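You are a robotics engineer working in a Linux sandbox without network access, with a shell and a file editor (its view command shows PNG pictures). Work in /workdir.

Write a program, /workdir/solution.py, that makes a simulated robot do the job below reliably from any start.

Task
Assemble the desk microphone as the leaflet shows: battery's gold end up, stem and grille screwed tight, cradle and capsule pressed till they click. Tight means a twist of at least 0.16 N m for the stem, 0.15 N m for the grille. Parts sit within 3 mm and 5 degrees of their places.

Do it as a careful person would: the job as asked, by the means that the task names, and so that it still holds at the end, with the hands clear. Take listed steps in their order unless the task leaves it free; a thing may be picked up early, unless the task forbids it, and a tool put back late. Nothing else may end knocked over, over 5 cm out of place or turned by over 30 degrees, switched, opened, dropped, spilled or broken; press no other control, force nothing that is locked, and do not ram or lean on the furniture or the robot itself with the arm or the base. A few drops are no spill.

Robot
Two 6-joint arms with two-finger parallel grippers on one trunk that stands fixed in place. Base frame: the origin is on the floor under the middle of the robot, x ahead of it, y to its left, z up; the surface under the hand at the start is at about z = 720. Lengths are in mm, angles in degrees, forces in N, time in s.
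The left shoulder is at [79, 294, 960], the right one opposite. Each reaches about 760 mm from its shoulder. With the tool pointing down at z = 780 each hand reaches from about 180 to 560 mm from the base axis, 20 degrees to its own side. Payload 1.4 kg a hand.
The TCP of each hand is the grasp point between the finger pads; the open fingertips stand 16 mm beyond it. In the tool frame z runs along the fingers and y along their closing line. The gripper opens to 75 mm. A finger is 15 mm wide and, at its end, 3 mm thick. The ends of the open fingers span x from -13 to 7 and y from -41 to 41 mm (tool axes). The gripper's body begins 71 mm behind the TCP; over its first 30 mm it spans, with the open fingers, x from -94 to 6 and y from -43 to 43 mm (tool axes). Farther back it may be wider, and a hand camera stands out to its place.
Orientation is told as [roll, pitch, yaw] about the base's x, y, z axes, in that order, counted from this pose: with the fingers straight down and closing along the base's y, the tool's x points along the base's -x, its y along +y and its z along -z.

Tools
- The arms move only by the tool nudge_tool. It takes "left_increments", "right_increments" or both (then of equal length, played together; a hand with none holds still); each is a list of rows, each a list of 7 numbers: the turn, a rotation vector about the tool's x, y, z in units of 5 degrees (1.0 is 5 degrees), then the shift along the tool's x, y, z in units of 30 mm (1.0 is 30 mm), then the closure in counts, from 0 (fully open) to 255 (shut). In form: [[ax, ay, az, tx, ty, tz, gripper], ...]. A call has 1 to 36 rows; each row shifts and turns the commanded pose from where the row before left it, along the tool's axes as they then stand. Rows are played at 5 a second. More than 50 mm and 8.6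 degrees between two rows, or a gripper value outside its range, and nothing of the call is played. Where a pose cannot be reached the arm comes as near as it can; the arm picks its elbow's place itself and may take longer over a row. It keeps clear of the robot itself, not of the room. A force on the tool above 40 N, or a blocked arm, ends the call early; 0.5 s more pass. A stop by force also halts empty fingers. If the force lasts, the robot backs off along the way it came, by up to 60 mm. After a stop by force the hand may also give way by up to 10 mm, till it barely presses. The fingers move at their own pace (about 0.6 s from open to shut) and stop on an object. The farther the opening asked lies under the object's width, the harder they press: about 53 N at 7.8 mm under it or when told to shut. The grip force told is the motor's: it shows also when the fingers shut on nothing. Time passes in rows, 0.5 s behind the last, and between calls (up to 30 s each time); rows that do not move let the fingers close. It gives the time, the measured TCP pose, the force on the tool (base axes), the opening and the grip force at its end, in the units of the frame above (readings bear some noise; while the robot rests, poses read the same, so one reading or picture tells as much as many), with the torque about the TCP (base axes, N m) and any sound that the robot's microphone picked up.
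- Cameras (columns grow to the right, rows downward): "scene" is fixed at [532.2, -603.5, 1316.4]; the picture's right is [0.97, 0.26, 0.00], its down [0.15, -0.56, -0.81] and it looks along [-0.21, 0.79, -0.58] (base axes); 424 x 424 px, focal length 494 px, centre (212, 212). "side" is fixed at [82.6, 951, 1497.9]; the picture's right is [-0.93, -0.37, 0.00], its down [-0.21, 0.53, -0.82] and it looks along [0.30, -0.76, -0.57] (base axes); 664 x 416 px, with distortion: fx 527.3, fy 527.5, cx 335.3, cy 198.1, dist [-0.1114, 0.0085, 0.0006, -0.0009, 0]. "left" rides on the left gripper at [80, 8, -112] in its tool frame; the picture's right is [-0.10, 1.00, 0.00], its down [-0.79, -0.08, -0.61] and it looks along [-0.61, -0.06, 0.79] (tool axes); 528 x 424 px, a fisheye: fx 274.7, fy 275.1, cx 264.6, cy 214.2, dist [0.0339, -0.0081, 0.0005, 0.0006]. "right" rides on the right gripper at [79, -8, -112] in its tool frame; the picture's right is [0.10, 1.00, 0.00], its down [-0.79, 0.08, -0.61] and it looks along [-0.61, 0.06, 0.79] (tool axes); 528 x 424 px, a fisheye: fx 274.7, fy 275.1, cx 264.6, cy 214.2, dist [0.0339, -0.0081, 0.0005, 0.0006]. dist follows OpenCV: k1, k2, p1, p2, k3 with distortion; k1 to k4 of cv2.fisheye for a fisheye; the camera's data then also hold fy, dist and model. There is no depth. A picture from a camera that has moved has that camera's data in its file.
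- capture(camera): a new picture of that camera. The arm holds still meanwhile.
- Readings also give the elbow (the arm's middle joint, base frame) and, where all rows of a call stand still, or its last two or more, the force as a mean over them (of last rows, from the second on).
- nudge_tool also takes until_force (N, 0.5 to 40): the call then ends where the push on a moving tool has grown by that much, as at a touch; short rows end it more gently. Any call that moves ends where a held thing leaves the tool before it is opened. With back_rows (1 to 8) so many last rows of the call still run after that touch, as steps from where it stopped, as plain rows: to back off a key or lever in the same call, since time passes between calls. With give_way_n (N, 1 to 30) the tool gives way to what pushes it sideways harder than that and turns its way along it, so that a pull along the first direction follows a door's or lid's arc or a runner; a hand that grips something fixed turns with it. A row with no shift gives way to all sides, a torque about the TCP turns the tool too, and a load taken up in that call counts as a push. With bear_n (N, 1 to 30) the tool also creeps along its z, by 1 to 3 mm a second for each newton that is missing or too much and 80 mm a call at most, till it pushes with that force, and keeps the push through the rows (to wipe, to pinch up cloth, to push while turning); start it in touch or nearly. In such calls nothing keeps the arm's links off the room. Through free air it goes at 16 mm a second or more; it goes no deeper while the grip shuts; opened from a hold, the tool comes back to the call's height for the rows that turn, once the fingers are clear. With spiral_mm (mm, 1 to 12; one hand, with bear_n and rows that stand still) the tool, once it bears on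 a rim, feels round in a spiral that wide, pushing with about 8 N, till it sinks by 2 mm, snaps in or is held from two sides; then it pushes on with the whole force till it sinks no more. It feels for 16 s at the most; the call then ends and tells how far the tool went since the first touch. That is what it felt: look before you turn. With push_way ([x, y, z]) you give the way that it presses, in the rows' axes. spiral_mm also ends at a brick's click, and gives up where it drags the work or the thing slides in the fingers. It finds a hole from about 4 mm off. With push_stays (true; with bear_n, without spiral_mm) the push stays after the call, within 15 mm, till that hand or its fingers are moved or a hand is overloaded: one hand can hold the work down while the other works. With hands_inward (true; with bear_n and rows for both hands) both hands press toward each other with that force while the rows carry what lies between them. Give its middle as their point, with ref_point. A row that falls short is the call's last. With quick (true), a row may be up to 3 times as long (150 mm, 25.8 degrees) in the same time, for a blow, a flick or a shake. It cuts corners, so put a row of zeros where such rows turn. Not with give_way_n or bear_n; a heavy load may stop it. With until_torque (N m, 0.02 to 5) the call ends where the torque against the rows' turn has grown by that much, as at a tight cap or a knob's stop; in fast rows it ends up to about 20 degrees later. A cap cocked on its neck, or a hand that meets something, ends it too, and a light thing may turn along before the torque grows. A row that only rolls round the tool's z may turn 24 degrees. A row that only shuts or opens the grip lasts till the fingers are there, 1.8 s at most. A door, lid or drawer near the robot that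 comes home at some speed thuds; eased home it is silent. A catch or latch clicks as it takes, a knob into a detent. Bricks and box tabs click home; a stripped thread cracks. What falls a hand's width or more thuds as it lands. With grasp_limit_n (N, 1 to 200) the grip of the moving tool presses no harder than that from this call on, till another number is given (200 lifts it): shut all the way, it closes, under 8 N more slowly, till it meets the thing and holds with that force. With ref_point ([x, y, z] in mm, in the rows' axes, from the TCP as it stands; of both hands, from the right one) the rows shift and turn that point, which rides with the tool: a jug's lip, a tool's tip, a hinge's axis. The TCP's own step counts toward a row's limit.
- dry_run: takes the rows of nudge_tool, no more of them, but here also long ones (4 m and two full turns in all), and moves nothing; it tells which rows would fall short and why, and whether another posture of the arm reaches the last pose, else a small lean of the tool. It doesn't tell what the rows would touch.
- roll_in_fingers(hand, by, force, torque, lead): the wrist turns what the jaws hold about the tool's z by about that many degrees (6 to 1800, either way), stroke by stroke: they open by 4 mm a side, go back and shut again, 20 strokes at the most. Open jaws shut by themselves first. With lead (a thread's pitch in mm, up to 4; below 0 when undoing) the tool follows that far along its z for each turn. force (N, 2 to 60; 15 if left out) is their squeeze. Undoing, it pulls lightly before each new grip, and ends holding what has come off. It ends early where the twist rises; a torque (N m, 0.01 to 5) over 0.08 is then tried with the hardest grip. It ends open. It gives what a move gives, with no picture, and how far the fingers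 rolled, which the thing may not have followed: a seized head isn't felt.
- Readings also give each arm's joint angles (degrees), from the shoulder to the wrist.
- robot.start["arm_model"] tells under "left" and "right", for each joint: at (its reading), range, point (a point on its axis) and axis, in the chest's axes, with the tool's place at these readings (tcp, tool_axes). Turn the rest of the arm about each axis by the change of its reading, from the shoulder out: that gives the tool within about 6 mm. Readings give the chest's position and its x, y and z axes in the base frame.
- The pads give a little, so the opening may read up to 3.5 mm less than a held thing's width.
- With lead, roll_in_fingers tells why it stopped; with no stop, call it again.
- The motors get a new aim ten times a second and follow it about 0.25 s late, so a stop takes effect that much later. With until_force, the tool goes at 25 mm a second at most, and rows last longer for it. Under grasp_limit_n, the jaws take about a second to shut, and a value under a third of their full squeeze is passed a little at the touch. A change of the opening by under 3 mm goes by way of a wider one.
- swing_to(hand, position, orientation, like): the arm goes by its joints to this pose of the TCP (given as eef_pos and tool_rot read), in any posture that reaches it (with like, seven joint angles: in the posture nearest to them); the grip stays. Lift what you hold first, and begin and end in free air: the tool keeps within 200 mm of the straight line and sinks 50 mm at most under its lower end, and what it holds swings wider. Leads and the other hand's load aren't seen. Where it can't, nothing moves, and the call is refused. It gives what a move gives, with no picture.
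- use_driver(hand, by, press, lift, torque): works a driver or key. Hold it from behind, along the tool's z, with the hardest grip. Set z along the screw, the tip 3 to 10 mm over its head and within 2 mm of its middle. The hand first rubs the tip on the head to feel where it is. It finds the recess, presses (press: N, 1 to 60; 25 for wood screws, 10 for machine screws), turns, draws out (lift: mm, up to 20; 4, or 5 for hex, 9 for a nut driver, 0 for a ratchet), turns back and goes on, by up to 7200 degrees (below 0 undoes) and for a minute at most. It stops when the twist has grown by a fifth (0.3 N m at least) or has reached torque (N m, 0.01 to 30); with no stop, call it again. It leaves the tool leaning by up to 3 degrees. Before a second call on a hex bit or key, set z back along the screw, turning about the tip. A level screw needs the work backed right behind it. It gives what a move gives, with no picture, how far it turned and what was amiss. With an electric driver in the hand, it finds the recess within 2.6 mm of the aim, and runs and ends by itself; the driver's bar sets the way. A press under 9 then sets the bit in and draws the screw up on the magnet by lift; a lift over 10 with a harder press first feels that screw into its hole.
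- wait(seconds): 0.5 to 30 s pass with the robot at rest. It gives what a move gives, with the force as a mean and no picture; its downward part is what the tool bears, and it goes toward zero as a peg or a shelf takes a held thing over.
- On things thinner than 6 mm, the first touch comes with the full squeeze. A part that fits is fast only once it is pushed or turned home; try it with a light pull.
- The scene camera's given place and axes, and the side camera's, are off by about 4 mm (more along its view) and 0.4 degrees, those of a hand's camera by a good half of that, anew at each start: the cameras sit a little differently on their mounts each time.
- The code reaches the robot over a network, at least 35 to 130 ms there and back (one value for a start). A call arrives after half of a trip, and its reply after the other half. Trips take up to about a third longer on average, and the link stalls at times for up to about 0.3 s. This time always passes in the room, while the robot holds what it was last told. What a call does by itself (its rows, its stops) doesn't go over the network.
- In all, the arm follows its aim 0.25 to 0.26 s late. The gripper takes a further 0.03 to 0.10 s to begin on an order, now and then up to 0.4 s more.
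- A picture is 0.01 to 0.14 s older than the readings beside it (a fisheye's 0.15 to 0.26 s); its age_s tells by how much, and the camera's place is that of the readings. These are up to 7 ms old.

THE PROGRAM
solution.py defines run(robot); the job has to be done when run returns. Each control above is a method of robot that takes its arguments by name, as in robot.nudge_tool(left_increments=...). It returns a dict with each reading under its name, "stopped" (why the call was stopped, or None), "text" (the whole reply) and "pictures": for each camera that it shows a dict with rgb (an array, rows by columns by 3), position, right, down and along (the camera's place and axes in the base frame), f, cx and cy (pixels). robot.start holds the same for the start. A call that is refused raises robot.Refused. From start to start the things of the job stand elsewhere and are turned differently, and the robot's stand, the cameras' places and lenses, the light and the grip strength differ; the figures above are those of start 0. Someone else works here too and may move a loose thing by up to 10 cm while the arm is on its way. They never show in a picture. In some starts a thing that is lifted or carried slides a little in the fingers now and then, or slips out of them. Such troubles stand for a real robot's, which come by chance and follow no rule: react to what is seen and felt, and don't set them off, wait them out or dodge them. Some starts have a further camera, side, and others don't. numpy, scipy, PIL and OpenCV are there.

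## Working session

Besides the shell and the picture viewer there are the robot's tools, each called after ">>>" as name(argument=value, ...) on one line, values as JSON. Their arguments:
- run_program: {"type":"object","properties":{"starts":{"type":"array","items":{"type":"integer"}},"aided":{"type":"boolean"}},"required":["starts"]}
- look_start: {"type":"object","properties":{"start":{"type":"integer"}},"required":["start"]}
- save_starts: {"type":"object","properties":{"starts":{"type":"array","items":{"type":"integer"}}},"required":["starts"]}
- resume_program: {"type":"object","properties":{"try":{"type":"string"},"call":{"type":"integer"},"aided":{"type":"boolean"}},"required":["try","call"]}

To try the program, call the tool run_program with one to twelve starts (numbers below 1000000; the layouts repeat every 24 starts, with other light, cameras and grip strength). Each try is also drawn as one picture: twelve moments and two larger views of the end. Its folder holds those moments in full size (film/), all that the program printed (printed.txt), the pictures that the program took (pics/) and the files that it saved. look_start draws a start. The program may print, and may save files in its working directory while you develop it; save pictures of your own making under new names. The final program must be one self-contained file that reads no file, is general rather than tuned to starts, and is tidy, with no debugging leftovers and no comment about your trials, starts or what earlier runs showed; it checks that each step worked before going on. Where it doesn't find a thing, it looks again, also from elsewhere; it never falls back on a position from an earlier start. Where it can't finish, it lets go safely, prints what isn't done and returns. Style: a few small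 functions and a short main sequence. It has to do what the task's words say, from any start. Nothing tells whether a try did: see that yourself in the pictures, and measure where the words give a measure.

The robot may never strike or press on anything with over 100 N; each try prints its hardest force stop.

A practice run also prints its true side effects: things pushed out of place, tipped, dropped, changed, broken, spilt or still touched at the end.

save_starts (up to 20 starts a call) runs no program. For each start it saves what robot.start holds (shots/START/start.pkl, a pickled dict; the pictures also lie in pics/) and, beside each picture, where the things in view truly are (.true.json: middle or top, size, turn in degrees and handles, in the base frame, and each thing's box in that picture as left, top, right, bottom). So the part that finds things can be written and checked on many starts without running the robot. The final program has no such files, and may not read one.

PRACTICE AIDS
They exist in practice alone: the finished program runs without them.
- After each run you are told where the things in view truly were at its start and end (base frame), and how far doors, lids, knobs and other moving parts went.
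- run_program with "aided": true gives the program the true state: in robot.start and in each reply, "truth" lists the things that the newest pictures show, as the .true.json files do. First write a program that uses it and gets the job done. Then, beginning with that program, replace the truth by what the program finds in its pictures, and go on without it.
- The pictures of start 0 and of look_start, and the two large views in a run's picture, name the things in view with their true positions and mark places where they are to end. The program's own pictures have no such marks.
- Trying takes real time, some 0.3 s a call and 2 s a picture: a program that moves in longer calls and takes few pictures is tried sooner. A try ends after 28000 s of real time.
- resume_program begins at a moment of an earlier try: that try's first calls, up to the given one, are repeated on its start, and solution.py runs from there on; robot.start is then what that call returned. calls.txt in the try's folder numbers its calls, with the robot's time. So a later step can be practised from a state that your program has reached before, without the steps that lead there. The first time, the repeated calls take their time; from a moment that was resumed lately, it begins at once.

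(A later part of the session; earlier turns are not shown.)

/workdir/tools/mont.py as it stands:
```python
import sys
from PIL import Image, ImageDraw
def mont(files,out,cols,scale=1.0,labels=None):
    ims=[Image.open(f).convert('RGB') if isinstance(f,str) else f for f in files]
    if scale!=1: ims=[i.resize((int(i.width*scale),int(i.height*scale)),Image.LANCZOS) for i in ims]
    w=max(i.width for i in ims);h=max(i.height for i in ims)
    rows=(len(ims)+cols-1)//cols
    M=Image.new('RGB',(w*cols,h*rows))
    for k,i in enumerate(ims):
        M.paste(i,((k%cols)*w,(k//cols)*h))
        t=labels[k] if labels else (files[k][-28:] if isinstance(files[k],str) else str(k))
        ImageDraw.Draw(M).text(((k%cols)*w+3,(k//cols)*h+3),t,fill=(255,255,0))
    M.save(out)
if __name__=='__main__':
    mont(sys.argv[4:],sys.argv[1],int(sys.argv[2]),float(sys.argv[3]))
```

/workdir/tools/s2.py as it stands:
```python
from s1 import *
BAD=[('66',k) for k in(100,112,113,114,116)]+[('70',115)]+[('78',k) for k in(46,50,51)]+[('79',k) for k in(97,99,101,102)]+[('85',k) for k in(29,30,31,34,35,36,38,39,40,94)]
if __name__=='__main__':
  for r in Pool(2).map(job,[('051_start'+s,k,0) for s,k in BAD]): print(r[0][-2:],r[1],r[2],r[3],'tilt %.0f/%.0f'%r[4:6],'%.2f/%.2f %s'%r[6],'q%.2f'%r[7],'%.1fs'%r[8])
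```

```bash
cd /workdir; cat tools/dv.py; cat tools/pr.sh tools/st.sh tools/lg.sh; cat tools/crop.py; time tools/py tools/s2.py
```

```text
# dev wrapper: logging and saved states round mic.run
from h import *
import traceback
VERB=int(os.environ.get('VERB',1))
def tr(w,n):
    t=w.robot.truth.get(NAMES[n])
    return None if t is None else np.array([*t['centre'][:2],t['foot_top_z'][0]-720,t['yaw'],t['tilt']])
def wrap(obj,name,before=None,after=None):
    f=getattr(obj,name)
    def g(*a,**k):
        if before: before(*a,**k)
        r=f(*a,**k)
        if after: after(r,*a,**k)
        return r
    setattr(obj,name,g)
N=[0]
def P(w,*a): print('%3d'%w.robot.n,*a,flush=True)
def hd(p):
    return 'p%.0f h%.0f'%(np.degrees(np.arcsin(-p[2,0])),np.degrees(np.arctan2(-p[0,1],p[1,1])))
def rel(w,n):
    "true and estimated offset of a part from its axis on the foot, in base axes"
    f,t=tr(w,'foot'),tr(w,n)
    if f is None or t is None: return ''
    F=frame([f[0],f[1],720],[0,0,f[3]]);b=w.things[n];y=SOCKET if n=='shield' else STUD
    c=w.robot.truth[NAMES[n]]['centre']
    e=b.pose@frame([0,0,b.shape.height/2]);E=(e-w.things['foot'].pose@frame([0,y,0]))[:3,3]
    return 'true %s z%.0f tilt%.0f yaw%.0f | est %s z%.1f tilt%.0f'%(np.array(c[:2])-(F@frame([0,y,0]))[:2,3],t[2],t[4],t[3],E[:2],height_of(b),np.degrees(np.arccos(min(1,b.pose[2,2]))))
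CUR=['stem'];PRE=[0,''];SL=['']
V=[None];CAP=[]
def looked(r,w,arm,*more,data=None):
    pic,S=r;N[0]+=1;show(pic,S).save('o%03d.jpg'%N[0],quality=88)
    n=CUR[0];b=w.things[n];s=S.get(b);side=''
    if more:
        S2=V[0][1][1];show(V[0][0][1][1],S2).save('o%03ds.jpg'%N[0],quality=88);s2=S2.get(b)
        side=' side %s%s'%('%.2f/%.2f%s'%(s2.score,s2.quality,'' if s2.seen else '!') if s2 else '-',''.join(' no-'+k.name[:4] for k,g in S2.items() if not g.seen and k.root.name=='foot' and k is not b))
    t=tr(w,n);near=b.known and t is not None and norm((b.pose-w.things['foot'].pose)[:2,3])<60
    P(w,' look%d %s'%(N[0],arm.side[0])+PRE[1]+(SL[0] if arm.held else '')+side,'%s %.2f/%.2f%s'%(n[:4],s.score,s.quality,'' if s.seen else '!') if s else '-','miss:'+','.join(k.name[:4] for k,g in S.items() if not g.seen and k is not b),
      rel(w,n) if near else 'true %s est %s'%(t,b.pose[:3,3]-[0,0,720]) if b.known else '')
    K.append((N[0],arm.side,arm.kin.read,arm.pose,arm.camera.pose,arm.camera.local,arm.held and arm.held.name,w.robot.last.get('t'),{k:(b.pose,true_pose(w.robot.truth,k)) for k,b in w.things.items() if b.known and b.seen and b.parent is None and NAMES[k] in w.robot.truth}))
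    pickle.dump((K,[a.kin.mount for a in w.arms]),open('K.pkl','wb'))
    # things that moved by themselves
    for k,b in w.things.items():
        t=tr(w,k)
        if t is not None and k!='holder':
            if k in OLD and b.root.parent is None and b.root is not w.things['foot'] or k=='foot' and k in OLD:
                if norm((t-OLD[k])[:2])>4 or abs(t[4]-OLD[k][4])>8: P(w,'MOVED',k,OLD[k],t)
            OLD[k]=t
K=[];OLD={}
def save(w,tag):
    r=w.robot;w.robot=None
    pickle.dump((w,r.n,r.truth,N[0]),open('state_%s.pkl'%tag,'wb'));w.robot=r
def install():
    wrap(World,'look',after=looked)
    def cap0(w,a): PRE[0]=a.kin.read
    def cap1(r,w,a): m=inv(PRE[0])@a.kin.read;PRE[1]=' settle %.1f/%.1f'%(norm(m[:3,3]),norm(turn_of(m))) if norm(m[:3,3])>.4 else ''
    def cap2(r,w,a):
        cap1(r,w,a);second=CAP and CAP[0]==N[0];CAP[:]=[N[0]]
        snap('L%03d%s.pkl'%(N[0]+1,'s'*bool(second)),(w,a.side,r,w.robot.truth))
    World.log_views=lambda w,v,s:V.__setitem__(0,(v,s))
    wrap(World,'side_view',after=lambda r,w,a,p,l:P(w,'view',hd(r),'d%.0f'%norm((r@a.other.camera.local)[:3,3]-p),'REST'*(r is a.other.rest)))
    wrap(World,'capture',cap0,cap2)
    def log_slide(w,arm,present,best,local,taken):
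        m=inv(arm.held.local);d=local@m;SL[0]=' slide %.2f/%.2f %s%s'%(present,best,np.r_[d[[0,2],3],turn_of(d)[1]].round(),' TAKEN'*bool(taken))
    World.log_slide=log_slide
    def log(w,body,present,best,pose,share):
        if body.name!='leaflet' and (body.known and share>.7 or best>NEEDED[body.name]) and (w.robot.n or body.known): P(w,'  search',body.name,'known' if body.known else '','present %.2f share %.2f best %.2f'%(present,share,best),pose[:2,3] if pose is not None else '',tr(w,body.name))
    World.log=log
    def fit0(w,b): CUR[0]=b.name;save(w,b.name);P(w,'=====',b.name,'t=%.0f'%w.robot.last.get('t',0),'foot',tr(w,'foot'))
    wrap(mic,'fit',before=fit0)
    wrap(mic,'plan_grip',after=lambda r,w,b,*a:P(w,'plan %.2f'%r[0],r[1] and r[1].side,r[1] and hd(b.pose@r[2].local)+' z%.0f w%.0f'%(r[2].local[2,3],r[2].width)))
    wrap(mic,'reach',after=lambda r,a,b,g,*k:P(a.world,'reached',a.side[0],hd(a.pose),(inv(b.pose@g.local)@a.pose)[:3,3],turn_of(inv(b.pose@g.local)@a.pose),'push %.1f'%a.force[2]))
    def tk(r,a,b): P(a.world,'held w%.1f'%a.width)
    wrap(mic,'take_hold',after=tk)
    def scr(w,b,s,h,angle,beside=None): save(w,'screw_%s%d'%(b.name,beside is not None));P(w,'screw',s.arm and s.arm.side,'p%d %d..%d angle %.0f'%(s.pitch,s.first,s.last,angle))
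    wrap(mic,'screw',before=scr)
    wrap(mic,'stroke',after=lambda r,a,b,s,h,slow,press:P(a.world,' stroke',slow*'slow','%.0f'%r[0],r[1]*'STOP',LAST[0],'foot',tr(a.world,'foot'),'body %s'%tr(a.world,'body')[3:] if b.name=='grille' else ''))
    def played(r,a,*steps,**k):
        l=a.world.robot.last
        if 'until_torque' in k: LAST[0]='T%s F%s'%(np.array(l[a.side+'_torque'])*100,np.array(l[a.side+'_force']))
        if LOW[0]: LOW.append('%.1f/%.0f'%(height_of(a.held) if a.held else a.pose[2,3]-720,a.force[2]))
    wrap(Arm,'play',after=played)
    def cr1(r,a,goal,way,pace=12,push=6,near=.8,done=None):
        m=a.shift_to(goal,a.pose)
        if pace==4: P(a.world,'press',hd(a.pose),*LOW[1:],'off',m[:2],'lag',a.shift_to(a.aim,a.kin.read))
        elif m@way>near or near<1 and norm(m)>2.5: P(a.world,'creep short',m,'q',a.kin.joints,*LOW[1:],'F',a.force)
        LOW[:]=[0]
    def cr0(*a,**k): LOW[:]=[1]
    wrap(Arm,'creep',cr0,cr1)
LAST=[''];LOW=[0]
def final(w):
    w.robot.capture(camera='scene')
    for n in PARTS: print('END',n,rel(w,n))
    g,b,s,f=[tr(w,n) for n in('grille','body','stem','foot')]
    if all(x is not None for x in(g,b,s,f)): print('END grille-body %.0f stem-foot %.0f'%((g[3]-b[3])%360,(s[3]-f[3])%360))
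def logged(f):
    def g(*a,**k):
        out=sys.stdout;sys.stdout=open('log.txt','w',buffering=1)
        try: f(*a,**k)
        except Exception: traceback.print_exc(file=sys.stdout)
        sys.stdout=out
    return g
@logged
def whole(robot):
    install();W=[];wrap(World,'__init__',after=lambda r,w,rb:W.append(w));t0=time.time()
    mic.run(Rec(robot))
    if W[0].robot.truth: final(W[0])
    print('calls',W[0].robot.n,'looks',N[0],'real %.0f cpu %.0f'%(time.time()-t0,time.process_time()))
def restore(robot,run,tag):
    import glob
    install();w,n,truth,N[0]=pickle.load(open(glob.glob('/workdir/runs/%s/state_%s.pkl'%(run,tag))[0],'rb'))
    w.robot=Rec(robot);w.robot.n=n;w.robot.truth=truth
    for b in w.things.values(): b.shape=SHAPES[b.name]
    w.failures=w.lenience=0
    for a in w.arms: a.sag=getattr(a,'sag',np.eye(4))
    return w
@logged
def go_on(robot,run,tag,upto=None):
    w=restore(robot,run,tag);names=list(PARTS);first=tag.replace('screw_','').rstrip('01')
    try:
        for n in names[names.index(first):names.index(upto)+1 if upto else None]: mic.fit(w,w.things[n])
    except Trouble as e: print('Stopped',e)
    clear_hands(w);final(w)
# usage: pr.sh part runs...   the last look before each press, and the press
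cd /workdir; p=$1; shift; for r in "$@"; do echo "## $r"; awk -v a="$p" '/=====/{on=($0 ~ a)} on&&/ look/{l=$0} on&&/ press/{ if(l!=""){sub(/.* true/,"   true",l);print l;l=""} print} on&&/^[a-z]*: /{print}' runs/$r/log.txt | sed 's/  */ /g; s/\[ /[/g; s/ \]/]/g; s/\.\([] ]\)/\1/g' | cut -c1-220; done
# usage: st.sh rundirs...   (troubles and end state)
cd /workdir; for r in "$@"; do echo "## $r"; grep -E '^(stem|cradle|body|battery|capsule|sleeve|grille|shield):|^Stopped|^Not done|^The |^calls|Error|  File|heard: [^s]|END grille-' runs/$r/log.txt | sed 's/; the commanded pose is now the measured one//' | cut -c1-200 | uniq -c | sed 's/^ *1 //; s/  */ /g'; grep '^END' runs/$r/log.txt | grep true | sed 's/END \(...\)[a-z]* true/\1/; s/ yaw.*//; s/  */ /g; s/\[ /[/; s/ \]/]/; s/tilt/t/' | tr '\n' ';'; echo; done
# usage: lg.sh rundir [from-part [to-part]]   (short log: no stroke looks)
cd /workdir; awk -v a="$2" -v b="$3" '/=====/{ if (a!="" && $0 ~ a) on=1; if (b!="" && $0 ~ b) on=0 } (a==""||on){print}' runs/$1/log.txt | sed 's/ miss: / /; s/  */ /g; s/\[ /[/g; s/ \]/]/g; s/\.\([] ]\)/\1/g; s/; the commanded pose is now the measured one//' | cut -c1-${W:-190}
# usage: crop.py run part k[s]...  : raw crop and overlay crop round the part
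from h import *
from mont import mont
run,n=sys.argv[1:3];ims=[];lab=[]
for k in sys.argv[3:]:
    w,arm,data,T=unsnap(run,int(k.rstrip('s')),'s'*k.endswith('s'));b=w.things[n];pic=Picture(data)
    pts=carry(inv(arm.camera.pose)@b.pose,np.vstack(b.shape.solids));u=pic.project(pts);c=(u.min(0)+u.max(0))/2;r=max((u.max(0)-u.min(0)).max()*.8,45)
    bx=np.r_[c-r,c+r]
    ims.append(Image.fromarray(((data['rgb']/255.)**.6*255).astype(np.uint8)).crop(bx.round()).resize((400,400),Image.BICUBIC));lab.append(k)
    ims.append(Image.open('runs/%s/o%03d%s.jpg'%(run,int(k.rstrip('s')),'s'*k.endswith('s'))).crop(2*bx.round()).resize((400,400),Image.BICUBIC));lab.append('')
mont(ims,'view/a.png',4,1,lab)
66 100 shield [-0.1  0.3 -0.1] tilt 1/1 1.72/1.81 False q0.32 2.0s
66 112 shield [ 0.9  6.7 -0. ] tilt 1/6 1.78/1.86 False q0.01 1.5s
66 113 shield [0.8 4.9 1. ] tilt 0/5 1.93/1.91 False q0.09 1.5s
66 114 shield [-0.1 -0.6 -0.9] tilt 4/5 1.83/1.97 True q0.43 1.8s
66 116 shield [ 0.2  4.3 -0.4] tilt 3/2 1.71/1.73 False q0.28 1.2s
70 115 shield [-1.   3.8 -2.6] tilt 2/3 2.05/2.02 False q0.30 1.3s
78 46 body [-0.1  0.4 -0. ] tilt 2/2 1.60/1.74 True q0.57 1.2s
78 50 body [-0.6  0.3 -0.2] tilt 5/5 1.64/1.78 True q0.47 1.3s
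78 51 body [-0.6 -0.1  0.5] tilt 0/4 1.66/1.76 False q0.39 1.4s
79 97 shield [-0.8 -2.3 -0.5] tilt 3/0 1.78/1.78 False q0.38 1.1s
79 99 shield [-0.2  0.7 -0.5] tilt 3/3 1.64/1.77 True q0.35 1.2s
79 101 shield [ 0.3  3.7 -1.8] tilt 5/3 1.48/1.68 True q0.36 1.7s
79 102 shield [-0.2 -0.1 -0.3] tilt 5/5 1.41/1.72 True q0.34 1.9s
85 29 cradle [-2.8  2.6  0.6] tilt 4/1 1.77/1.85 False q0.22 1.6s
85 30 cradle [-3.3  1.3  0.6] tilt 0/5 1.73/1.88 True q0.24 1.6s
85 31 cradle [-2.9  2.6  0. ] tilt 1/5 1.79/1.86 False q0.19 2.4s
85 34 cradle [-1.5  3.3 -0.1] tilt 1/5 1.89/1.94 False q0.26 1.5s
85 35 cradle [-1.   0.3  0.2] tilt 1/5 1.69/1.97 True q0.41 1.1s
85 36 cradle [-1.4  0.5 -0.2] tilt 0/5 1.69/1.95 True q0.34 1.3s
85 38 cradle [-1.1  0.6  0.9] tilt 1/4 1.74/2.08 True q0.49 1.5s
85 39 cradle [-2.4  2.1  0.4] tilt 2/5 1.75/2.07 True q0.44 1.4s
85 40 cradle [-2.   1.7  0.5] tilt 1/6 1.71/2.09 True q0.47 1.4s
85 94 sleeve [ 0.  -0.4  1.4] tilt 0/0 1.86/1.88 False q-1.00 1.1s
real	0m18.604s
user	0m30.591s
sys	0m2.303s
```

```bash
cd /workdir; grep -l "spiral_mm\|bear_n" -r tools src* *.py 2>/dev/null | head; ls runs | tail -15; sh tools/pr.sh body 051_start78 051_start65 051_start85 051_start66 051_start70 051_start25
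```

```text
tools/m.py
tools/__pycache__/m.cpython-313.pyc
src_old4/h_job.py
src_old5/h_job.py
047_start84
048_start79
050_start25
051_start25
051_start62
051_start63
051_start64
051_start65
051_start66
051_start70
051_start74
051_start78
051_start79
051_start80
051_start85
## 051_start78
 true [0.5 1.2] z101 tilt0 yaw-6 | est [-0.4 1.2] z101.4 tilt0
314 press p42 h41 100.1/-1 95.4/-1 93.5/0 93.1/2 92.9/4 92.7/5 92.5/6 off [-1.4 -1.7] lag [9.2 2.8 -10.9]
body: it doesn't go in
 true [-1.5 -1.8] z102 tilt3 yaw9 | est [-0.1 0.9] z101.5 tilt0
354 press p46 h56 99.7/-1 95.8/-0 91.4/-0 89.7/-0 89.5/2 89.3/3 89.2/5 89.1/6 88.4/8 off [-0.3 -2.2] lag [8.7 2.4 -15.2]
357 press p49 h57 87.9/10 87.9/12 87.2/10 off [-7.2 -8.5] lag [1.2 -6.8 -34.5]
body: it doesn't go in
 true [-0.5 0] z99 tilt4 yaw3 | est [-1.1 -0.1] z101.0 tilt1
392 press p46 h50 96.2/-1 94.4/-1 94.2/1 93.9/3 93.5/5 93.7/5 off [-1.1 -2] lag [9.5 3.9 -6.8]
body: it doesn't go in
 true [366 107 4 3 4] est [370 108.3 6.5]
430 press p50 h50 1.6/-0 1.7/-1 2.0/-0 2.1/2 2.2/1 1.9/5 2.2/4 2.5/4 off [-9.9 -15.2] lag [-3.2 -10.7 -16.6]
body: it needs another grip
 true [1.5 0] z101 tilt0 yaw-22 | est [0.6 -0.1] z101.6 tilt0
493 press p33 h10 98.6/-1 95.7/-1 92.5/-1 92.8/1 93.0/3 92.3/6 92.5/6 off [-0.5 0.8] lag [6.3 -1.7 -13.6]
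body: it doesn't go in
 true [1.5 1] z98 tilt1 yaw-28 | est [0.5 0.3] z98.2 tilt1
533 press p33 h4 96.8/-1 93.0/0 93.0/2 92.7/2 92.5/4 92.2/8 off [-1.2 -0.6] lag [6.8 -3.7 -9.4]
body: it doesn't go in
 true [-0.5 -1] z101 tilt1 yaw-38 | est [-0.6 -1.2] z101.4 tilt1
570 press p33 h-5 97.2/-1 93.6/-1 93.3/1 93.0/3 92.8/6 92.5/6 off [-0.9 0.2] lag [7.3 -4.6 -10.4]
body: it doesn't go in
 true [379 8 5 -86 0] est [377.9 3.9 4.9]
608 press p33 h-51 1.1/-1 -0.3/1 0.1/1 -0.3/4 -0.2/4 -0.4/7 off [-4.2 5.4] lag [-1 0.5 -9.1]
body: it needs another grip
body: the body isn't where it was
 true [-0.5 0] z100 tilt0 yaw-35 | est [-0.1 0.3] z100.3 tilt0
674 press p33 h-10 97.6/0 93.5/0 93.0/2 93.0/2 92.6/5 92.4/7 off [-0.7 0.2] lag [7 -3 -10.1]
body: it doesn't go in
 true [-0.5 0] z99 tilt1 yaw-80 | est [-0.4 -0.1] z99.2 tilt0
712 press p34 h-55 97.0/-0 92.9/0 92.9/5 92.8/4 92.6/5 92.1/7 off [-0.4 0.7] lag [6.7 -2.2 -11.2]
body: it doesn't go in
 true [-0.5 1] z100 tilt1 yaw-50 | est [-0.5 0.7] z100.8 tilt1
753 press p33 h-24 97.8/0 92.5/-0 91.5/-0 83.7/-1 80.8/-0 77.1/-1 73.0/-0 71.6/0 71.2/4 71.2/5 71.1/7 off [-1.6 0.3] lag [6.5 -1.8 -5.6]
753 press p33 h-24 off [-1.6 0.3] lag [6.5 -1.8 -5.6]
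## 051_start65
 true [1.2 0.7] z100 tilt1 yaw-171 | est [0.2 1.2] z100.2 tilt0
415 press p34 h-14 97.7/-0 93.7/-0 93.1/2 92.9/3 91.9/3 91.7/5 off [-1.7 -0.3] lag [8.2 -1.9 -5.1]
420 press p34 h-14 91.2/8 90.7/10 90.2/11 89.6/14 89.0/15 off [-1.4 0.8] lag [8.5 -1.2 -35.8]
body: it doesn't go in
 true [-0.8 -0.3] z99 tilt1 yaw-166 | est [-1.6 0.1] z99.3 tilt1
459 press p34 h-10 96.8/-3 93.3/-1 92.3/3 91.9/4 91.9/4 91.3/5 91.0/6 off [-1.3 0.7] lag [7.3 -1.8 -9.2]
body: stopped in row 1 (left hand): the force on the tool passed its limit at 40 N (the readings are from after the stop); the commanded pose is now the measured one
 true [1.2 -0.3] z100 tilt0 yaw-161 | est [-0 0.7] z99.9 tilt0
508 press p36 h-5 98.3/-1 95.4/-0 92.2/0 91.8/2 91.3/5 86.2/1 71.4/-2 71.5/-1 71.3/1 71.2/4 70.9/4 70.8/5 70.6/6 69.6/9 off [-1.5 0.2] lag [5.1 -2.3 -10.4]
508 press p36 h-5 off [-1.5 0.2] lag [5.1 -2.3 -10.4]
## 051_start85
 true [-0.7 0.2] z100 tilt1 yaw29 | est [-1.1 -0] z100.3 tilt0
535 press p0 h31 95.8/-1 92.2/-1 88.5/-1 83.6/-0 79.9/-1 76.1/-1 71.8/0 71.2/1 70.8/2 70.5/5 70.3/7 off [-0.8 -0.2] lag [-2.5 -1.2 -17]
535 press p0 h31 off [-0.8 -0.2] lag [-2.5 -1.2 -17]
## 051_start66
 true [-0.5 -1] z100 tilt1 yaw-92 | est [0 0.3] z101.4 tilt0
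280 press p-0 h-45 98.0/-2 92.5/-2 90.1/-1 85.1/-1 81.5/-1 77.7/-1 72.9/-1 72.1/0 72.1/2 71.7/4 71.9/3 71.5/5 71.4/7 off [-0.4 -0.5] lag [-1.1 0.6 -11.9]
280 press p-0 h-45 off [-0.4 -0.5] lag [-1.1 0.6 -11.9]
## 051_start70
 true [0.5 0] z99 tilt1 yaw43 | est [0 0.5] z99.3 tilt0
303 press p1 h-51 97.5/-2 92.3/-1 89.2/-1 85.4/-1 82.4/-1 78.5/0 73.8/-1 71.6/-2 71.1/2 71.1/4 71.0/3 70.7/5 70.2/5 70.0/8 off [-0.5 -0] lag [-0.4 -0.6 -16]
303 press p1 h-51 off [-0.5 -0] lag [-0.4 -0.6 -16]
## 051_start25
 true [0.3 1.5] z100 tilt0 yaw-53 | est [0.4 1.1] z99.2 tilt0
422 press p33 h-7 97.0/-1 93.0/-1 92.8/0 92.2/2 91.6/5 91.3/6 90.8/7 off [-2.2 -0.3] lag [4.7 -1.2 -10.8]
426 press p33 h-8 90.2/9 90.0/10 88.9/12 69.1/9 off [-2.2 0.5] lag [4.3 -0.6 -16.3]
```

```bash
cd /workdir; sh tools/pr.sh shield 051_start66 051_start79 051_start70 051_start74 051_start63 051_start64 051_start25 051_start85; sh tools/pr.sh cradle 051_start85 051_start66
```

```text
## 051_start66
shield: it has slid in the fingers
shield: it has slid in the fingers
 true [-0.5 -2] z19 tilt3 yaw-91 | est [-0.3 0.3] z19.4 tilt2
842 press p27 h-91 17.0/-0 16.8/2 16.9/3 16.9/7 off [-0.8 1.3] lag [-2.1 -2.9 -10.4]
shield: it doesn't go in
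 true [0.5 -6] z18 tilt5 yaw-90 | est [0.8 2.1] z21.2 tilt1
889 press p31 h-90 18.6/1 18.2/3 17.6/5 17.4/5 17.6/6 off [-3.8 7.1] lag [-9.2 6.6 -18.4]
shield: it doesn't go in
 true [-0.5 -3] z20 tilt4 yaw-90 | est [-0.6 -1.1] z21.6 tilt0
925 press p30 h-91 18.2/-1 17.5/3 17.2/3 17.1/4 17.0/6 off [-1.6 3.2] lag [-8 2.1 -17.1]
shield: it doesn't go in
 true [450 92 21 -91 1] est [456.9 94.7 21.2]
969 press p28 h-91 18.3/1 12.9/-0 9.7/0 6.3/0 3.7/1 3.7/2 3.2/5 2.9/6 2.5/7 off [-4.3 4.4] lag [-9.7 4.9 -17.9]
969 press p28 h-91 off [-4.3 4.4] lag [-9.7 4.9 -17.9]
shield: it needs another grip
 true [0.5 -1] z23 tilt0 yaw-90 | est [0.1 -1] z23.0 tilt0
1032 press p11 h-91 20.0/1 12.7/0 11.0/-0 8.3/0 4.5/0 3.6/2 3.5/4 3.9/5 4.0/6 off [0.3 -0.8] lag [-1.8 -6 -17.1]
1032 press p11 h-91 off [0.3 -0.8] lag [-1.8 -6 -17.1]
## 051_start79
 true [1.1 1] z22 tilt3 yaw-105 | est [-0.5 -1.1] z22.7 tilt0
785 press p-23 h76 17.2/0 16.3/-1 16.1/1 16.0/4 15.9/5 15.7/7 off [0.7 2.3] lag [1.2 1.7 -18.5]
shield: it doesn't go in
 true [-0.9 -2] z20 tilt1 yaw-105 | est [-0.8 -1] z20.2 tilt1
840 press p-26 h75 16.9/1 15.2/1 11.8/1 8.3/0 4.4/1 3.7/1 3.4/2 3.3/4 3.0/5 3.0/6 off [0.1 1.7] lag [0.3 2.3 -17.6]
840 press p-26 h75 off [0.1 1.7] lag [0.3 2.3 -17.6]
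## 051_start70
 true [0.5 0] z19 tilt1 yaw-90 | est [-0.2 0.8] z19.8 tilt1
845 press p33 h89 19.2/1 18.4/3 18.2/5 17.7/7 off [-3.8 -4.6] lag [-8.5 -4.1 -12.1]
shield: it doesn't go in
 true [-0.5 2] z19 tilt2 yaw-90 | est [-1.1 1.5] z18.1 tilt2
891 press p37 h89 16.2/1 15.1/3 15.0/6 off [-1.8 -0.5] lag [-2.7 -0.4 -6.9]
shield: it doesn't go in
 true [1.5 -2] z22 tilt0 yaw-90 | est [0.7 -0.3] z21.2 tilt1
930 press p35 h89 18.5/1 17.5/3 17.5/5 17.1/6 16.2/7 off [-8.9 -7.7] lag [-10.8 -9.6 -16.4]
shield: it doesn't go in
 true [501 -9 20 -90 1] est [504.2 -14.3 20.2]
989 press p37 h89 14.9/-2 13.2/2 8.8/0 6.5/1 3.6/1 3.1/4 2.8/3 2.4/4 2.1/6 1.7/6 off [-1.3 -3.7] lag [-2.4 -4.6 -15.3]
989 press p37 h89 off [-1.3 -3.7] lag [-2.4 -4.6 -15.3]
shield: it needs another grip
 true [0.5 -1] z22 tilt0 yaw-89 | est [-0.3 0.2] z21.6 tilt0
1062 press p49 h-91 15.5/-0 14.1/1 9.2/1 6.3/1 4.1/1 4.0/2 3.9/4 3.9/4 3.4/4 3.5/5 3.5/5 off [-3.8 13] lag [-8.1 11.4 -26.5]
1062 press p49 h-91 off [-3.8 13] lag [-8.1 11.4 -26.5]
## 051_start74
 true [0.2 0.4] z22 tilt1 yaw-72 | est [-0.4 0.3] z23.3 tilt0
934 press p21 h17 17.9/0 16.9/1 10.0/0 6.0/1 5.0/4 4.9/4 4.6/5 4.3/8 off [-0.3 -0] lag [-0.7 1.8 -12.2]
934 press p21 h17 off [-0.3 -0] lag [-0.7 1.8 -12.2]
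## 051_start63
 true [1.5 0.2] z22 tilt0 yaw-91 | est [1.6 0.3] z21.6 tilt0
1162 press p22 h-2 18.6/0 16.4/0 11.3/0 9.2/2 5.0/2 4.1/3 3.8/5 3.5/4 3.1/7 off [-0.9 -0.1] lag [-1.9 -1.3 -13.7]
1162 press p22 h-2 off [-0.9 -0.1] lag [-1.9 -1.3 -13.7]
## 051_start64
 true [-0.4 -0.4] z21 tilt0 yaw-122 | est [-0.4 0.4] z21.1 tilt0
760 press p60 h59 19.1/0 17.7/2 17.6/4 17.4/5 17.2/6 17.2/7 off [-13.9 -5.8] lag [-15.6 -8.2 -20.6]
shield: it doesn't go in
 true [1.6 -0.4] z23 tilt0 yaw-123 | est [1.5 0.9] z23.2 tilt0
800 press p64 h59 20.1/1 16.0/2 11.8/0 8.1/2 4.3/2 4.2/3 3.9/5 4.1/4 4.0/6 3.6/8 off [-9.3 -7.3] lag [-10.8 -8.3 -17.9]
800 press p64 h59 off [-9.3 -7.3] lag [-10.8 -8.3 -17.9]
 true [0.1 -0.1] z4 tilt0 yaw-121 | est [0 0.7] z3.6 tilt0
837 press p14 h59 159.0/3 158.9/4 158.7/7 158.2/10 158.0/9 157.7/10 157.5/13 157.3/12 156.7/14 156.0/14 off [-5.8 -2.6] lag [-9.6 -3.3 -34.2]
## 051_start25
 true [-0.9 -0.4] z18 tilt0 yaw-43 | est [-0.5 -0.7] z17.8 tilt0
1148 press p36 h-44 16.5/-0 14.0/0 11.5/1 7.5/-0 3.7/-0 3.6/3 3.2/4 2.9/5 2.6/5 2.2/4 1.9/5 off [-12.5 9] lag [-13 8.8 -18.7]
1148 press p36 h-44 off [-12.5 9] lag [-13 8.8 -18.7]
## 051_start85
 true [-0.6 1.1] z18 tilt0 yaw-79 | est [-0.8 0.4] z17.3 tilt1
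1189 press p45 h-79 17.3/2 17.0/2 17.0/2 16.6/4 16.5/4 16.4/6 off [-7.4 12.8] lag [-10 13.8 -23.5]
shield: it doesn't go in
 true [-0.6 1.1] z24 tilt1 yaw-79 | est [-0.9 0.5] z24.3 tilt1
1228 press p46 h-80 20.0/1 16.2/0 15.3/0 9.1/0 5.8/3 4.0/3 4.0/3 3.9/3 3.6/5 3.7/4 3.1/5 off [-5.6 9.1] lag [-7.3 12.3 -23.6]
1228 press p46 h-80 off [-5.6 9.1] lag [-7.3 12.3 -23.6]
## 051_start85
 true [2.3 -2.8] z68 tilt5 yaw167 | est [-0.6 -0.2] z71.6 tilt0
228 press p55 h-54 68.8/1 67.4/1 67.1/2 67.2/3 66.9/4 67.1/4 66.6/7 off [-6 9.4] lag [-8.8 12.4 -23.7]
cradle: it doesn't go in
 true [1.3 -3.8] z68 tilt5 yaw142 | est [-0.4 -0.7] z71.6 tilt0
272 press p54 h-79 68.0/1 67.3/2 67.3/3 67.4/4 67.2/4 66.9/6 off [-6.7 10.5] lag [-6.7 12.4 -22.8]
cradle: it doesn't go in
 true [1.3 -2.8] z68 tilt6 yaw157 | est [-0.9 -1.3] z72.2 tilt1
307 press p54 h-64 67.0/1 67.4/2 67.3/3 67.2/4 67.1/6 off [-4.4 8.1] lag [-4.9 9.4 -17.5]
cradle: it doesn't go in
 true [315 116 4 127 1] est [314.3 115.8 5.2]
394 press p46 h-91 1.7/-1 0.1/7 0.2/7 0.1/8 off [-2.1 4.3] lag [-3 6.1 -10.3]
cradle: it needs another grip
 true [1.3 0.2] z70 tilt2 yaw38 | est [0.4 -0.1] z72.0 tilt0
468 press p-14 h66 69.6/1 65.9/1 65.1/1 58.8/1 56.2/1 54.9/3 54.7/3 54.2/5 54.0/6 54.0/6 54.0/5 off [-0.9 -0.7] lag [-2.2 -2 -20.8]
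468 press p-14 h66 off [-0.9 -0.7] lag [-2.2 -2 -20.8]
## 051_start66
 true [-1.5 0] z72 tilt1 yaw115 | est [-0.5 0.4] z72.4 tilt0
213 press p21 h-45 67.8/-1 65.0/1 62.7/0 58.6/2 55.0/3 55.2/3 54.3/4 54.1/6 off [-0.8 0.5] lag [-3.1 0.3 -13.3]
213 press p21 h-45 off [-0.8 0.5] lag [-3.1 0.3 -13.3]
```

```bash
cd /workdir; W=200 sh tools/lg.sh 051_start78 capsule | head -60
```

```text
822 ===== capsule t=0 foot [511 66 0 90 0]
822 plan 0.78 left p32 h-40 z26 w26
829 look103 l caps 0.79/0.82 true [444 -50 0 177 0] est [441 -53.2 0]
829 search grille known present 0.85 share 0.72 best 0.88 [391.6 -77] [424 -132 0 59 0]
834 look104 l caps 0.77/0.83 true [444 -50 0 177 0] est [441 -53.3 0]
841 reached l p33 h-40 [-0.3 0.3 -0.1] [0.1 -0.5 0.1] push 2.1
842 held w24.7
845 look105 l slide 1.43/1.43 [-1 2 1] caps 0.77/0.96 true [439 -48 18 177 1] est [436.9 -51.4 18.5]
849 look106 l slide 1.24/1.24 [-0 1 0] caps 0.80/0.90 true [-0.5 2] z185 tilt0 yaw162 | est [-0.5 2] z185.6 tilt1
850 view p40 h60 d290 
856 look107 l slide 2.17/2.18 [-0 0 -2] side 0.60/0.49 caps 0.81/0.94 true [-0.5 1] z185 tilt0 yaw162 | est [-0.6 1.8] z185.4 tilt1
864 look108 l slide 2.33/2.33 [-1 1 0] side 0.72/0.76 no-stem caps 0.80/0.96 true [0.5 -1] z170 tilt0 yaw162 | est [0.5 -0.7] z170.8 tilt0
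870 creep short [0.6 -0.1 3.3] q [-23.9 38.8 -17.6 -45 -16.7 -28.8] 165.4/0 163.9/-0 163.1/0 159.5/-1 158.3/-2 158.7/-1 F [-2.2 0.9 -0.6]
874 look109 l slide 2.17/2.16 [0 0 1] side 0.63/0.60 caps 0.76/0.88 true [-0.5 -1] z158 tilt0 yaw162 | est [-0.4 -0.6] z158.7 tilt0
 [880] heard: snap
883 press p33 h-55 156.0/0 151.2/2 147.5/1 144.2/1 141.8/2 136.8/-0 136.5/3 136.3/4 136.2/6 off [0.5 -0.1] lag [1.9 -0.9 -11.2]
883 press p33 h-55 off [0.5 -0.1] lag [1.9 -0.9 -11.2]
890 look110 l side 0.80/0.85 caps 0.76/0.81 true [-0.5 0] z136 tilt0 yaw162 | est [0 -0] z136.4 tilt0
890 ===== sleeve t=0 foot [511 66 0 90 0]
890 plan 0.29 left p-25 h95 z24 w35
898 look111 l slee 0.80/1.00 true [556 192 0 73 0] est [554.4 189.8 0]
903 look112 l slee 0.79/1.00 true [556 192 0 73 0] est [554.4 189.8 0]
907 reached l p-25 h95 [0.1 -0.1 -0.3] [0.1 0.1 0.2] push -0.3
908 held w33.8
911 look113 l slide 1.35/1.34 [-1 -0 -0] slee 0.81/0.99 true [556 192 20 73 0] est [554.3 189.1 21.2]
917 look114 l slide 1.39/1.38 [0 -0 -1] slee 0.83/0.93 miss:crad true [4.5 2] z203 tilt1 yaw-167 | est [2.7 2.5] z205.7 tilt0
918 view p0 h-0 d625 REST
922 look115 l slide 2.02/2.01 [-0 0 0] side - slee 0.84/0.96 miss:crad true [4.5 2] z203 tilt1 yaw-167 | est [2.8 2.5] z206.0 tilt0
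929 look116 l slide 1.97/1.97 [-1 -1 -15] side - slee 0.83/0.97 miss:crad true [3.5 1] z186 tilt0 yaw-166 | est [1 1.3] z189.6 tilt1
938 look117 l slide 1.99/1.99 [-4 4 -20] side - slee 0.84/0.96 miss:body true [2.5 0] z175 tilt1 yaw-166 | est [0.2 0.2] z178.1 tilt0
945 press p-27 h-144 171.4/1 171.2/0 170.7/2 170.0/4 168.8/3 168.0/6 167.9/7 off [0.2 -1.1] lag [-3.1 -3 -20.6]
955 press p-29 h-144 144.0/2 144.2/1 144.0/3 143.8/4 143.6/6 143.4/6 143.3/8 143.2/9 143.1/9 141.9/12 off [-0.1 -1.7] lag [-2.9 -5.4 -39.7]
 [956] heard: pop
962 look118 l side 0.87/1.00 slee 0.82/1.00 true [1.5 1] z142 tilt0 yaw-167 | est [-0.2 0.2] z142.7 tilt0
962 plan 0.82 left p32 h-25 z24 w35
968 look119 l slee 0.69/0.64 true [1.5 1] z142 tilt0 yaw-167 | est [-0.1 0.6] z142.8 tilt1
973 look120 l settle 1.0/0.0 slee 0.74/0.68 true [1.5 1] z142 tilt0 yaw-167 | est [-0.1 0.7] z142.8 tilt1
980 reached l p32 h-25 [1.1 -0.5 0.7] [0.3 -0.1 -0.1] push 0.8
991 press p37 h-25 164.7/1 164.8/4 164.7/5 164.6/7 164.3/10 164.5/10 164.1/13 164.2/13 163.9/14 164.0/17 off [-7.2 3.6] lag [-10.9 5.7 -46.9]
996 look121 l settle 1.1/0.1 slee 0.72/0.84 true [-0.5 0] z143 tilt0 yaw-168 | est [-0.2 0.3] z142.7 tilt1
sleeve: it isn't home
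996 plan 0.81 left p32 h-25 z24 w35
999 look122 l slee 0.72/0.79 true [-0.5 0] z143 tilt0 yaw-168 | est [-0.1 0.3] z142.6 tilt1
1004 look123 l slee 0.75/0.78 true [-0.5 0] z143 tilt0 yaw-168 | est [-0.1 0.3] z142.6 tilt0
1012 reached l p33 h-25 [-0.8 -0.4 0.4] [0.3 -0.6 0.3] push 0.8
1025 press p36 h-25 163.0/-0 162.9/4 163.1/4 163.2/3 163.3/5 162.9/7 162.8/10 162.4/10 162.1/12 162.3/12 162.1/15 162.2/16 off [-5.8 1.8] lag [-10.2 4.1 -43.3]
1030 look124 l settle 2.0/0.1 slee 0.73/0.77 miss:stem true [0.5 0] z143 tilt0 yaw-168 | est [0 -0.1] z142.6 tilt1
sleeve: it isn't home
1030 plan 0.81 left p32 h-40 z24 w35
1035 look125 l settle 0.4/0.2 slee 0.73/0.71 true [0.5 0] z143 tilt0 yaw-168 | est [-0 -0.1] z142.7 tilt1
1040 look126 l settle 1.1/0.1 slee 0.80/0.87 true [0.5 0] z143 tilt0 yaw-168 | est [0 -0.2] z142.7 tilt0
1045 reached l p31 h-40 [0.6 0.4 -0.4] [0.2 0.3 0.2] push -0.9
1055 press p36 h-40 166.7/2 167.0/3 166.8/4 167.0/7 166.0/9 165.7/10 166.1/13 165.8/14 166.3/16 off [-7.1 3.3] lag [-10.9 7.1 -48.8]
1060 look127 l slee 0.74/0.87 true [-0.5 1] z143 tilt0 yaw-172 | est [-0.1 0.4] z142.3 tilt0
sleeve: it isn't home
1060 plan 0.74 right p40 h40 z23 w35
1068 look128 r settle 1.0/0.1 slee 0.81/0.78 miss:stem true [-0.5 1] z143 tilt0 yaw-172 | est [-0.1 0.3] z142.3 tilt0
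1073 look129 r slee 0.76/0.78 true [-0.5 1] z143 tilt0 yaw-172 | est [-0.1 0.3] z142.3 tilt0
1078 reached r p40 h40 [-0.4 0.1 -0.5] [-0.2 0.1 0] push 0.1
1087 press p43 h40 166.4/3 165.9/3 165.7/5 165.0/4 165.3/6 164.8/7 164.5/10 164.3/10 off [-5.4 -3] lag [-2.9 -8.9 -40.2]
```

```bash
cd /workdir; W=200 sh tools/lg.sh 051_start62 sleeve | head -40; W=200 sh tools/lg.sh 051_start65 grille | head -40
```

```text
480 ===== sleeve t=0 foot [264 19 0 93 0]
480 plan 0.89 right p-12 h-90 z25 w35
488 look65 r slee 0.80/0.98 true [413 -223 0 -168 0] est [410.5 -223.5 0]
493 look66 r slee 0.80/0.98 true [413 -223 0 -168 0] est [410.4 -223.5 0]
497 reached r p-12 h-90 [-0.5 -0.2 -0.2] [0.1 -0.2 0.3] push -0.1
498 held w33.4
502 look67 r slide 1.43/1.44 [-2 1 0] slee 0.76/0.81 true [412 -223 24 -168 0] est [409.2 -224.4 24.7]
508 look68 r slide 1.44/1.45 [-1 1 2] slee 0.74/0.67 true [3.5 1.6] z202 tilt2 yaw77 | est [2.5 0.7] z202.5 tilt0
509 view p40 h-60 d361 
 [510] left hand would fall short: row 19, 20, 21, 22, 23, 24, 26, 27, 28, 29 (row 19: the arm would meet the other arm; short by 14.0 mm and 4.0 degrees; another posture of the arm reaches the last p
 [511] left hand would fall short: row 19, 20, 21, 22, 23, 24, 26, 27, 28, 29 (row 19: the arm would meet the other arm; short by 13.0 mm and 4.0 degrees; another posture of the arm reaches the last p
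 [513] left hand out of reach, approached as far as the arm can: row 15 (row 15: the arm would meet the other arm; short by 17.0 mm and 5.0 degrees)
sleeve: the left arm has fallen short
 [515] left hand would fall short: row 1, 2, 3, 4, 5, 6 (row 1: joint 4 at its end (1 is at the shoulder); short by 76.0 mm and 21.0 degrees; another posture of the arm reaches the last pose)
 [516] left hand would fall short: row 1, 2, 3, 4, 5, 6 (row 1: joint 4 at its end (1 is at the shoulder); short by 76.0 mm and 21.0 degrees; another posture of the arm reaches the last pose)
 [517] left hand would fall short: row 1, 2, 3, 4, 5, 6, 7, 8, 9, 10, 11, 12 (row 1: joint 4 at its end (1 is at the shoulder); short by 76.0 mm and 21.0 degrees; another posture of the arm reaches th
 [518] left hand would fall short: row 1, 2, 3, 4, 5, 6, 7, 8, 9, 10, 11 (row 1: joint 4 at its end (1 is at the shoulder); short by 76.0 mm and 21.0 degrees; another posture of the arm reaches the la
 [519] left hand would fall short: row 1, 2, 3, 4, 5, 6, 7, 8, 9, 10, 11, 12, 13 (row 1: joint 4 at its end (1 is at the shoulder); short by 76.0 mm and 21.0 degrees; another posture of the arm reache
 [520] left hand would fall short: row 1, 2, 3, 4, 5, 6 (row 1: joint 4 at its end (1 is at the shoulder); short by 76.0 mm and 21.0 degrees; another posture of the arm reaches the last pose)
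 [521] left hand would fall short: row 1, 2, 3, 4, 5, 6, 7, 8 (row 1: joint 4 at its end (1 is at the shoulder); short by 76.0 mm and 21.0 degrees; another posture of the arm reaches the last pose)
 [522] left hand would fall short: row 1, 2, 3, 4, 5, 6, 7, 8, 9, 10, 11, 12 (row 1: joint 4 at its end (1 is at the shoulder); short by 76.0 mm and 21.0 degrees; another posture of the arm reaches th
 [523] left hand would fall short: row 1, 2, 3, 4, 5, 6, 7, 8, 9, 10, 11, 12 (row 1: joint 4 at its end (1 is at the shoulder); short by 76.0 mm and 21.0 degrees; another posture of the arm reaches th
 [524] left hand would fall short: row 1, 2, 3, 4, 5, 6 (row 1: joint 4 at its end (1 is at the shoulder); short by 76.0 mm and 21.0 degrees; another posture of the arm reaches the last pose)
 [525] left hand would fall short: row 1, 2, 3, 4, 5, 6 (row 1: joint 4 at its end (1 is at the shoulder); short by 76.0 mm and 21.0 degrees; another posture of the arm reaches the last pose)
 [526] left hand would fall short: row 1, 2, 3, 4, 5, 6, 7, 8, 9 (row 1: joint 4 at its end (1 is at the shoulder); short by 76.0 mm and 21.0 degrees; another posture of the arm reaches the last pose)
 [527] left hand would fall short: row 1, 2, 3, 4, 5, 6, 7, 8, 9 (row 1: joint 4 at its end (1 is at the shoulder); short by 76.0 mm and 21.0 degrees; another posture of the arm reaches the last pose)
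sleeve: the left arm has no clear way
 [528] left hand would fall short: row 1, 2, 3, 4, 5, 6 (row 1: joint 4 at its end (1 is at the shoulder); short by 76.0 mm and 21.0 degrees; another posture of the arm reaches the last pose)
 [529] left hand would fall short: row 1, 2, 3, 4, 5, 6 (row 1: joint 4 at its end (1 is at the shoulder); short by 76.0 mm and 21.0 degrees; another posture of the arm reaches the last pose)
 [530] left hand would fall short: row 1, 2, 3, 4, 5, 6, 7, 8, 9, 10, 11 (row 1: joint 4 at its end (1 is at the shoulder); short by 76.0 mm and 21.0 degrees; another posture of the arm reaches the la
 [531] left hand would fall short: row 1, 2, 3, 4, 5, 6, 7, 8, 9, 10, 11, 12 (row 1: joint 4 at its end (1 is at the shoulder); short by 76.0 mm and 21.0 degrees; another posture of the arm reaches th
 [532] left hand would fall short: row 1, 2, 3, 4, 5, 6 (row 1: joint 4 at its end (1 is at the shoulder); short by 76.0 mm and 21.0 degrees; another posture of the arm reaches the last pose)
 [533] left hand would fall short: row 1, 2, 3, 4, 5, 6, 7, 8, 9, 10, 11, 12 (row 1: joint 4 at its end (1 is at the shoulder); short by 76.0 mm and 21.0 degrees; another posture of the arm reaches th
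 [534] left hand would fall short: row 1, 2, 3, 4, 5, 6, 7, 8, 9, 10, 11 (row 1: joint 4 at its end (1 is at the shoulder); short by 76.0 mm and 21.0 degrees; another posture of the arm reaches the la
 [535] left hand would fall short: row 1, 2, 3, 4, 5, 6, 7, 8, 9, 10, 11 (row 1: joint 4 at its end (1 is at the shoulder); short by 76.0 mm and 21.0 degrees; another posture of the arm reaches the la
 [536] left hand would fall short: row 1, 2, 3, 4, 5, 6 (row 1: joint 4 at its end (1 is at the shoulder); short by 76.0 mm and 21.0 degrees; another posture of the arm reaches the last pose)
 [537] left hand would fall short: row 1, 2, 3, 4, 5, 6, 7, 8, 9, 10, 11, 12 (row 1: joint 4 at its end (1 is at the shoulder); short by 76.0 mm and 21.0 degrees; another posture of the arm reaches th
 [538] left hand would fall short: row 1, 2, 3, 4, 5, 6, 7, 8, 9, 10, 11 (row 1: joint 4 at its end (1 is at the shoulder); short by 76.0 mm and 21.0 degrees; another posture of the arm reaches the la
 [539] left hand would fall short: row 1, 2, 3, 4, 5, 6, 7, 8, 9, 10, 11, 12 (row 1: joint 4 at its end (1 is at the shoulder); short by 76.0 mm and 21.0 degrees; another posture of the arm reaches th
sleeve: the left arm has no clear way
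715 ===== grille t=0 foot [558 75 0 11 0]
715 plan 0.74 left p40 h-50 z34 w44
722 look92 l gril 0.56/0.58 true [464 -160 0 85 0] est [462.6 -165 0]
722 search grille known present 0.82 share 0.91 best 0.85 [434.1 -115.8] [464 -160 0 85 0]
grille: the grille isn't where it was
729 look93 r - 
729 search holder known present 1.09 share 0.98 best 0.66 [602 468.9] [550 191 4 -90 0]
729 search grille present 0.00 share 1.00 best 1.47 [462.6 -162.7] [464 -160 0 85 0]
729 plan 0.71 left p46 h-65 z34 w44
737 look94 l settle 0.7/0.0 gril 0.49/0.63 true [464 -160 0 85 0] est [461.7 -165.6 0]
737 search grille known present 0.72 share 0.91 best 0.84 [434.4 -117.6] [464 -160 0 85 0]
grille: the grille isn't where it was
744 look95 r settle 0.4/0.0 - 
744 search holder known present 0.86 share 0.97 best 0.65 [521.2 -165.7] [550 191 4 -90 0]
744 search grille present 0.00 share 1.00 best 1.41 [461.2 -168.3] [464 -160 0 85 0]
744 plan 0.70 left p46 h-75 z34 w44
752 look96 l settle 0.6/0.0 gril 0.43/0.56 true [464 -160 0 85 0] est [463.3 -165.3 0]
752 search grille known present 0.68 share 0.91 best 0.83 [446.9 -115.4] [464 -160 0 85 0]
grille: the grille isn't where it was
758 look97 r - miss:stem 
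758 search holder known present 0.73 share 0.95 best 0.69 [381.1 2.3] [550 191 4 -90 0]
758 search grille present 0.00 share 1.00 best 1.38 [460.7 -169] [464 -160 0 85 0]
762 look98 r settle 0.9/0.2 gril 0.40/0.66 true [464 -160 0 85 0] est [460.7 -165.1 0]
762 search grille known present 0.56 share 0.95 best 0.73 [713.3 -197.2] [464 -160 0 85 0]
768 look99 l - 
768 search holder present 0.00 share 1.00 best 1.35 [551.9 195.9] [550 191 4 -90 0]
774 look100 r - 
774 search holder known present 0.98 share 0.76 best 0.95 [553.7 201.9] [550 191 4 -90 0]
774 search grille present 0.00 share 1.00 best 1.35 [456.3 -168.1] [464 -160 0 85 0]
774 plan 0.67 left p40 h-60 z34 w44
782 look101 l gril 0.59/0.63 true [464 -160 0 85 0] est [459.6 -165.6 0]
782 search grille known present 0.79 share 0.91 best 0.81 [430.6 -100.3] [464 -160 0 85 0]
grille: the grille isn't where it was
789 look102 r - 
789 search holder known present 0.81 share 0.97 best 0.65 [380.9 -25.3] [550 191 4 -90 0]
789 search grille present 0.00 share 1.00 best 1.43 [461 -163] [464 -160 0 85 0]
793 look103 r gril 0.44/0.65 true [464 -160 0 85 0] est [463.3 -165.5 0]
799 look104 l gril 0.64/0.80 true [464 -160 0 85 0] est [463.6 -165.4 0]
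799 search holder present 0.00 share 1.00 best 1.42 [552.4 193.9] [550 191 4 -90 0]
799 plan 0.71 left p46 h-65 z34 w44
```

```bash
cd /workdir; tools/py tools/crop.py 051_start65 grille 92 94 96 98 101 104
```

```text
(no output)
```

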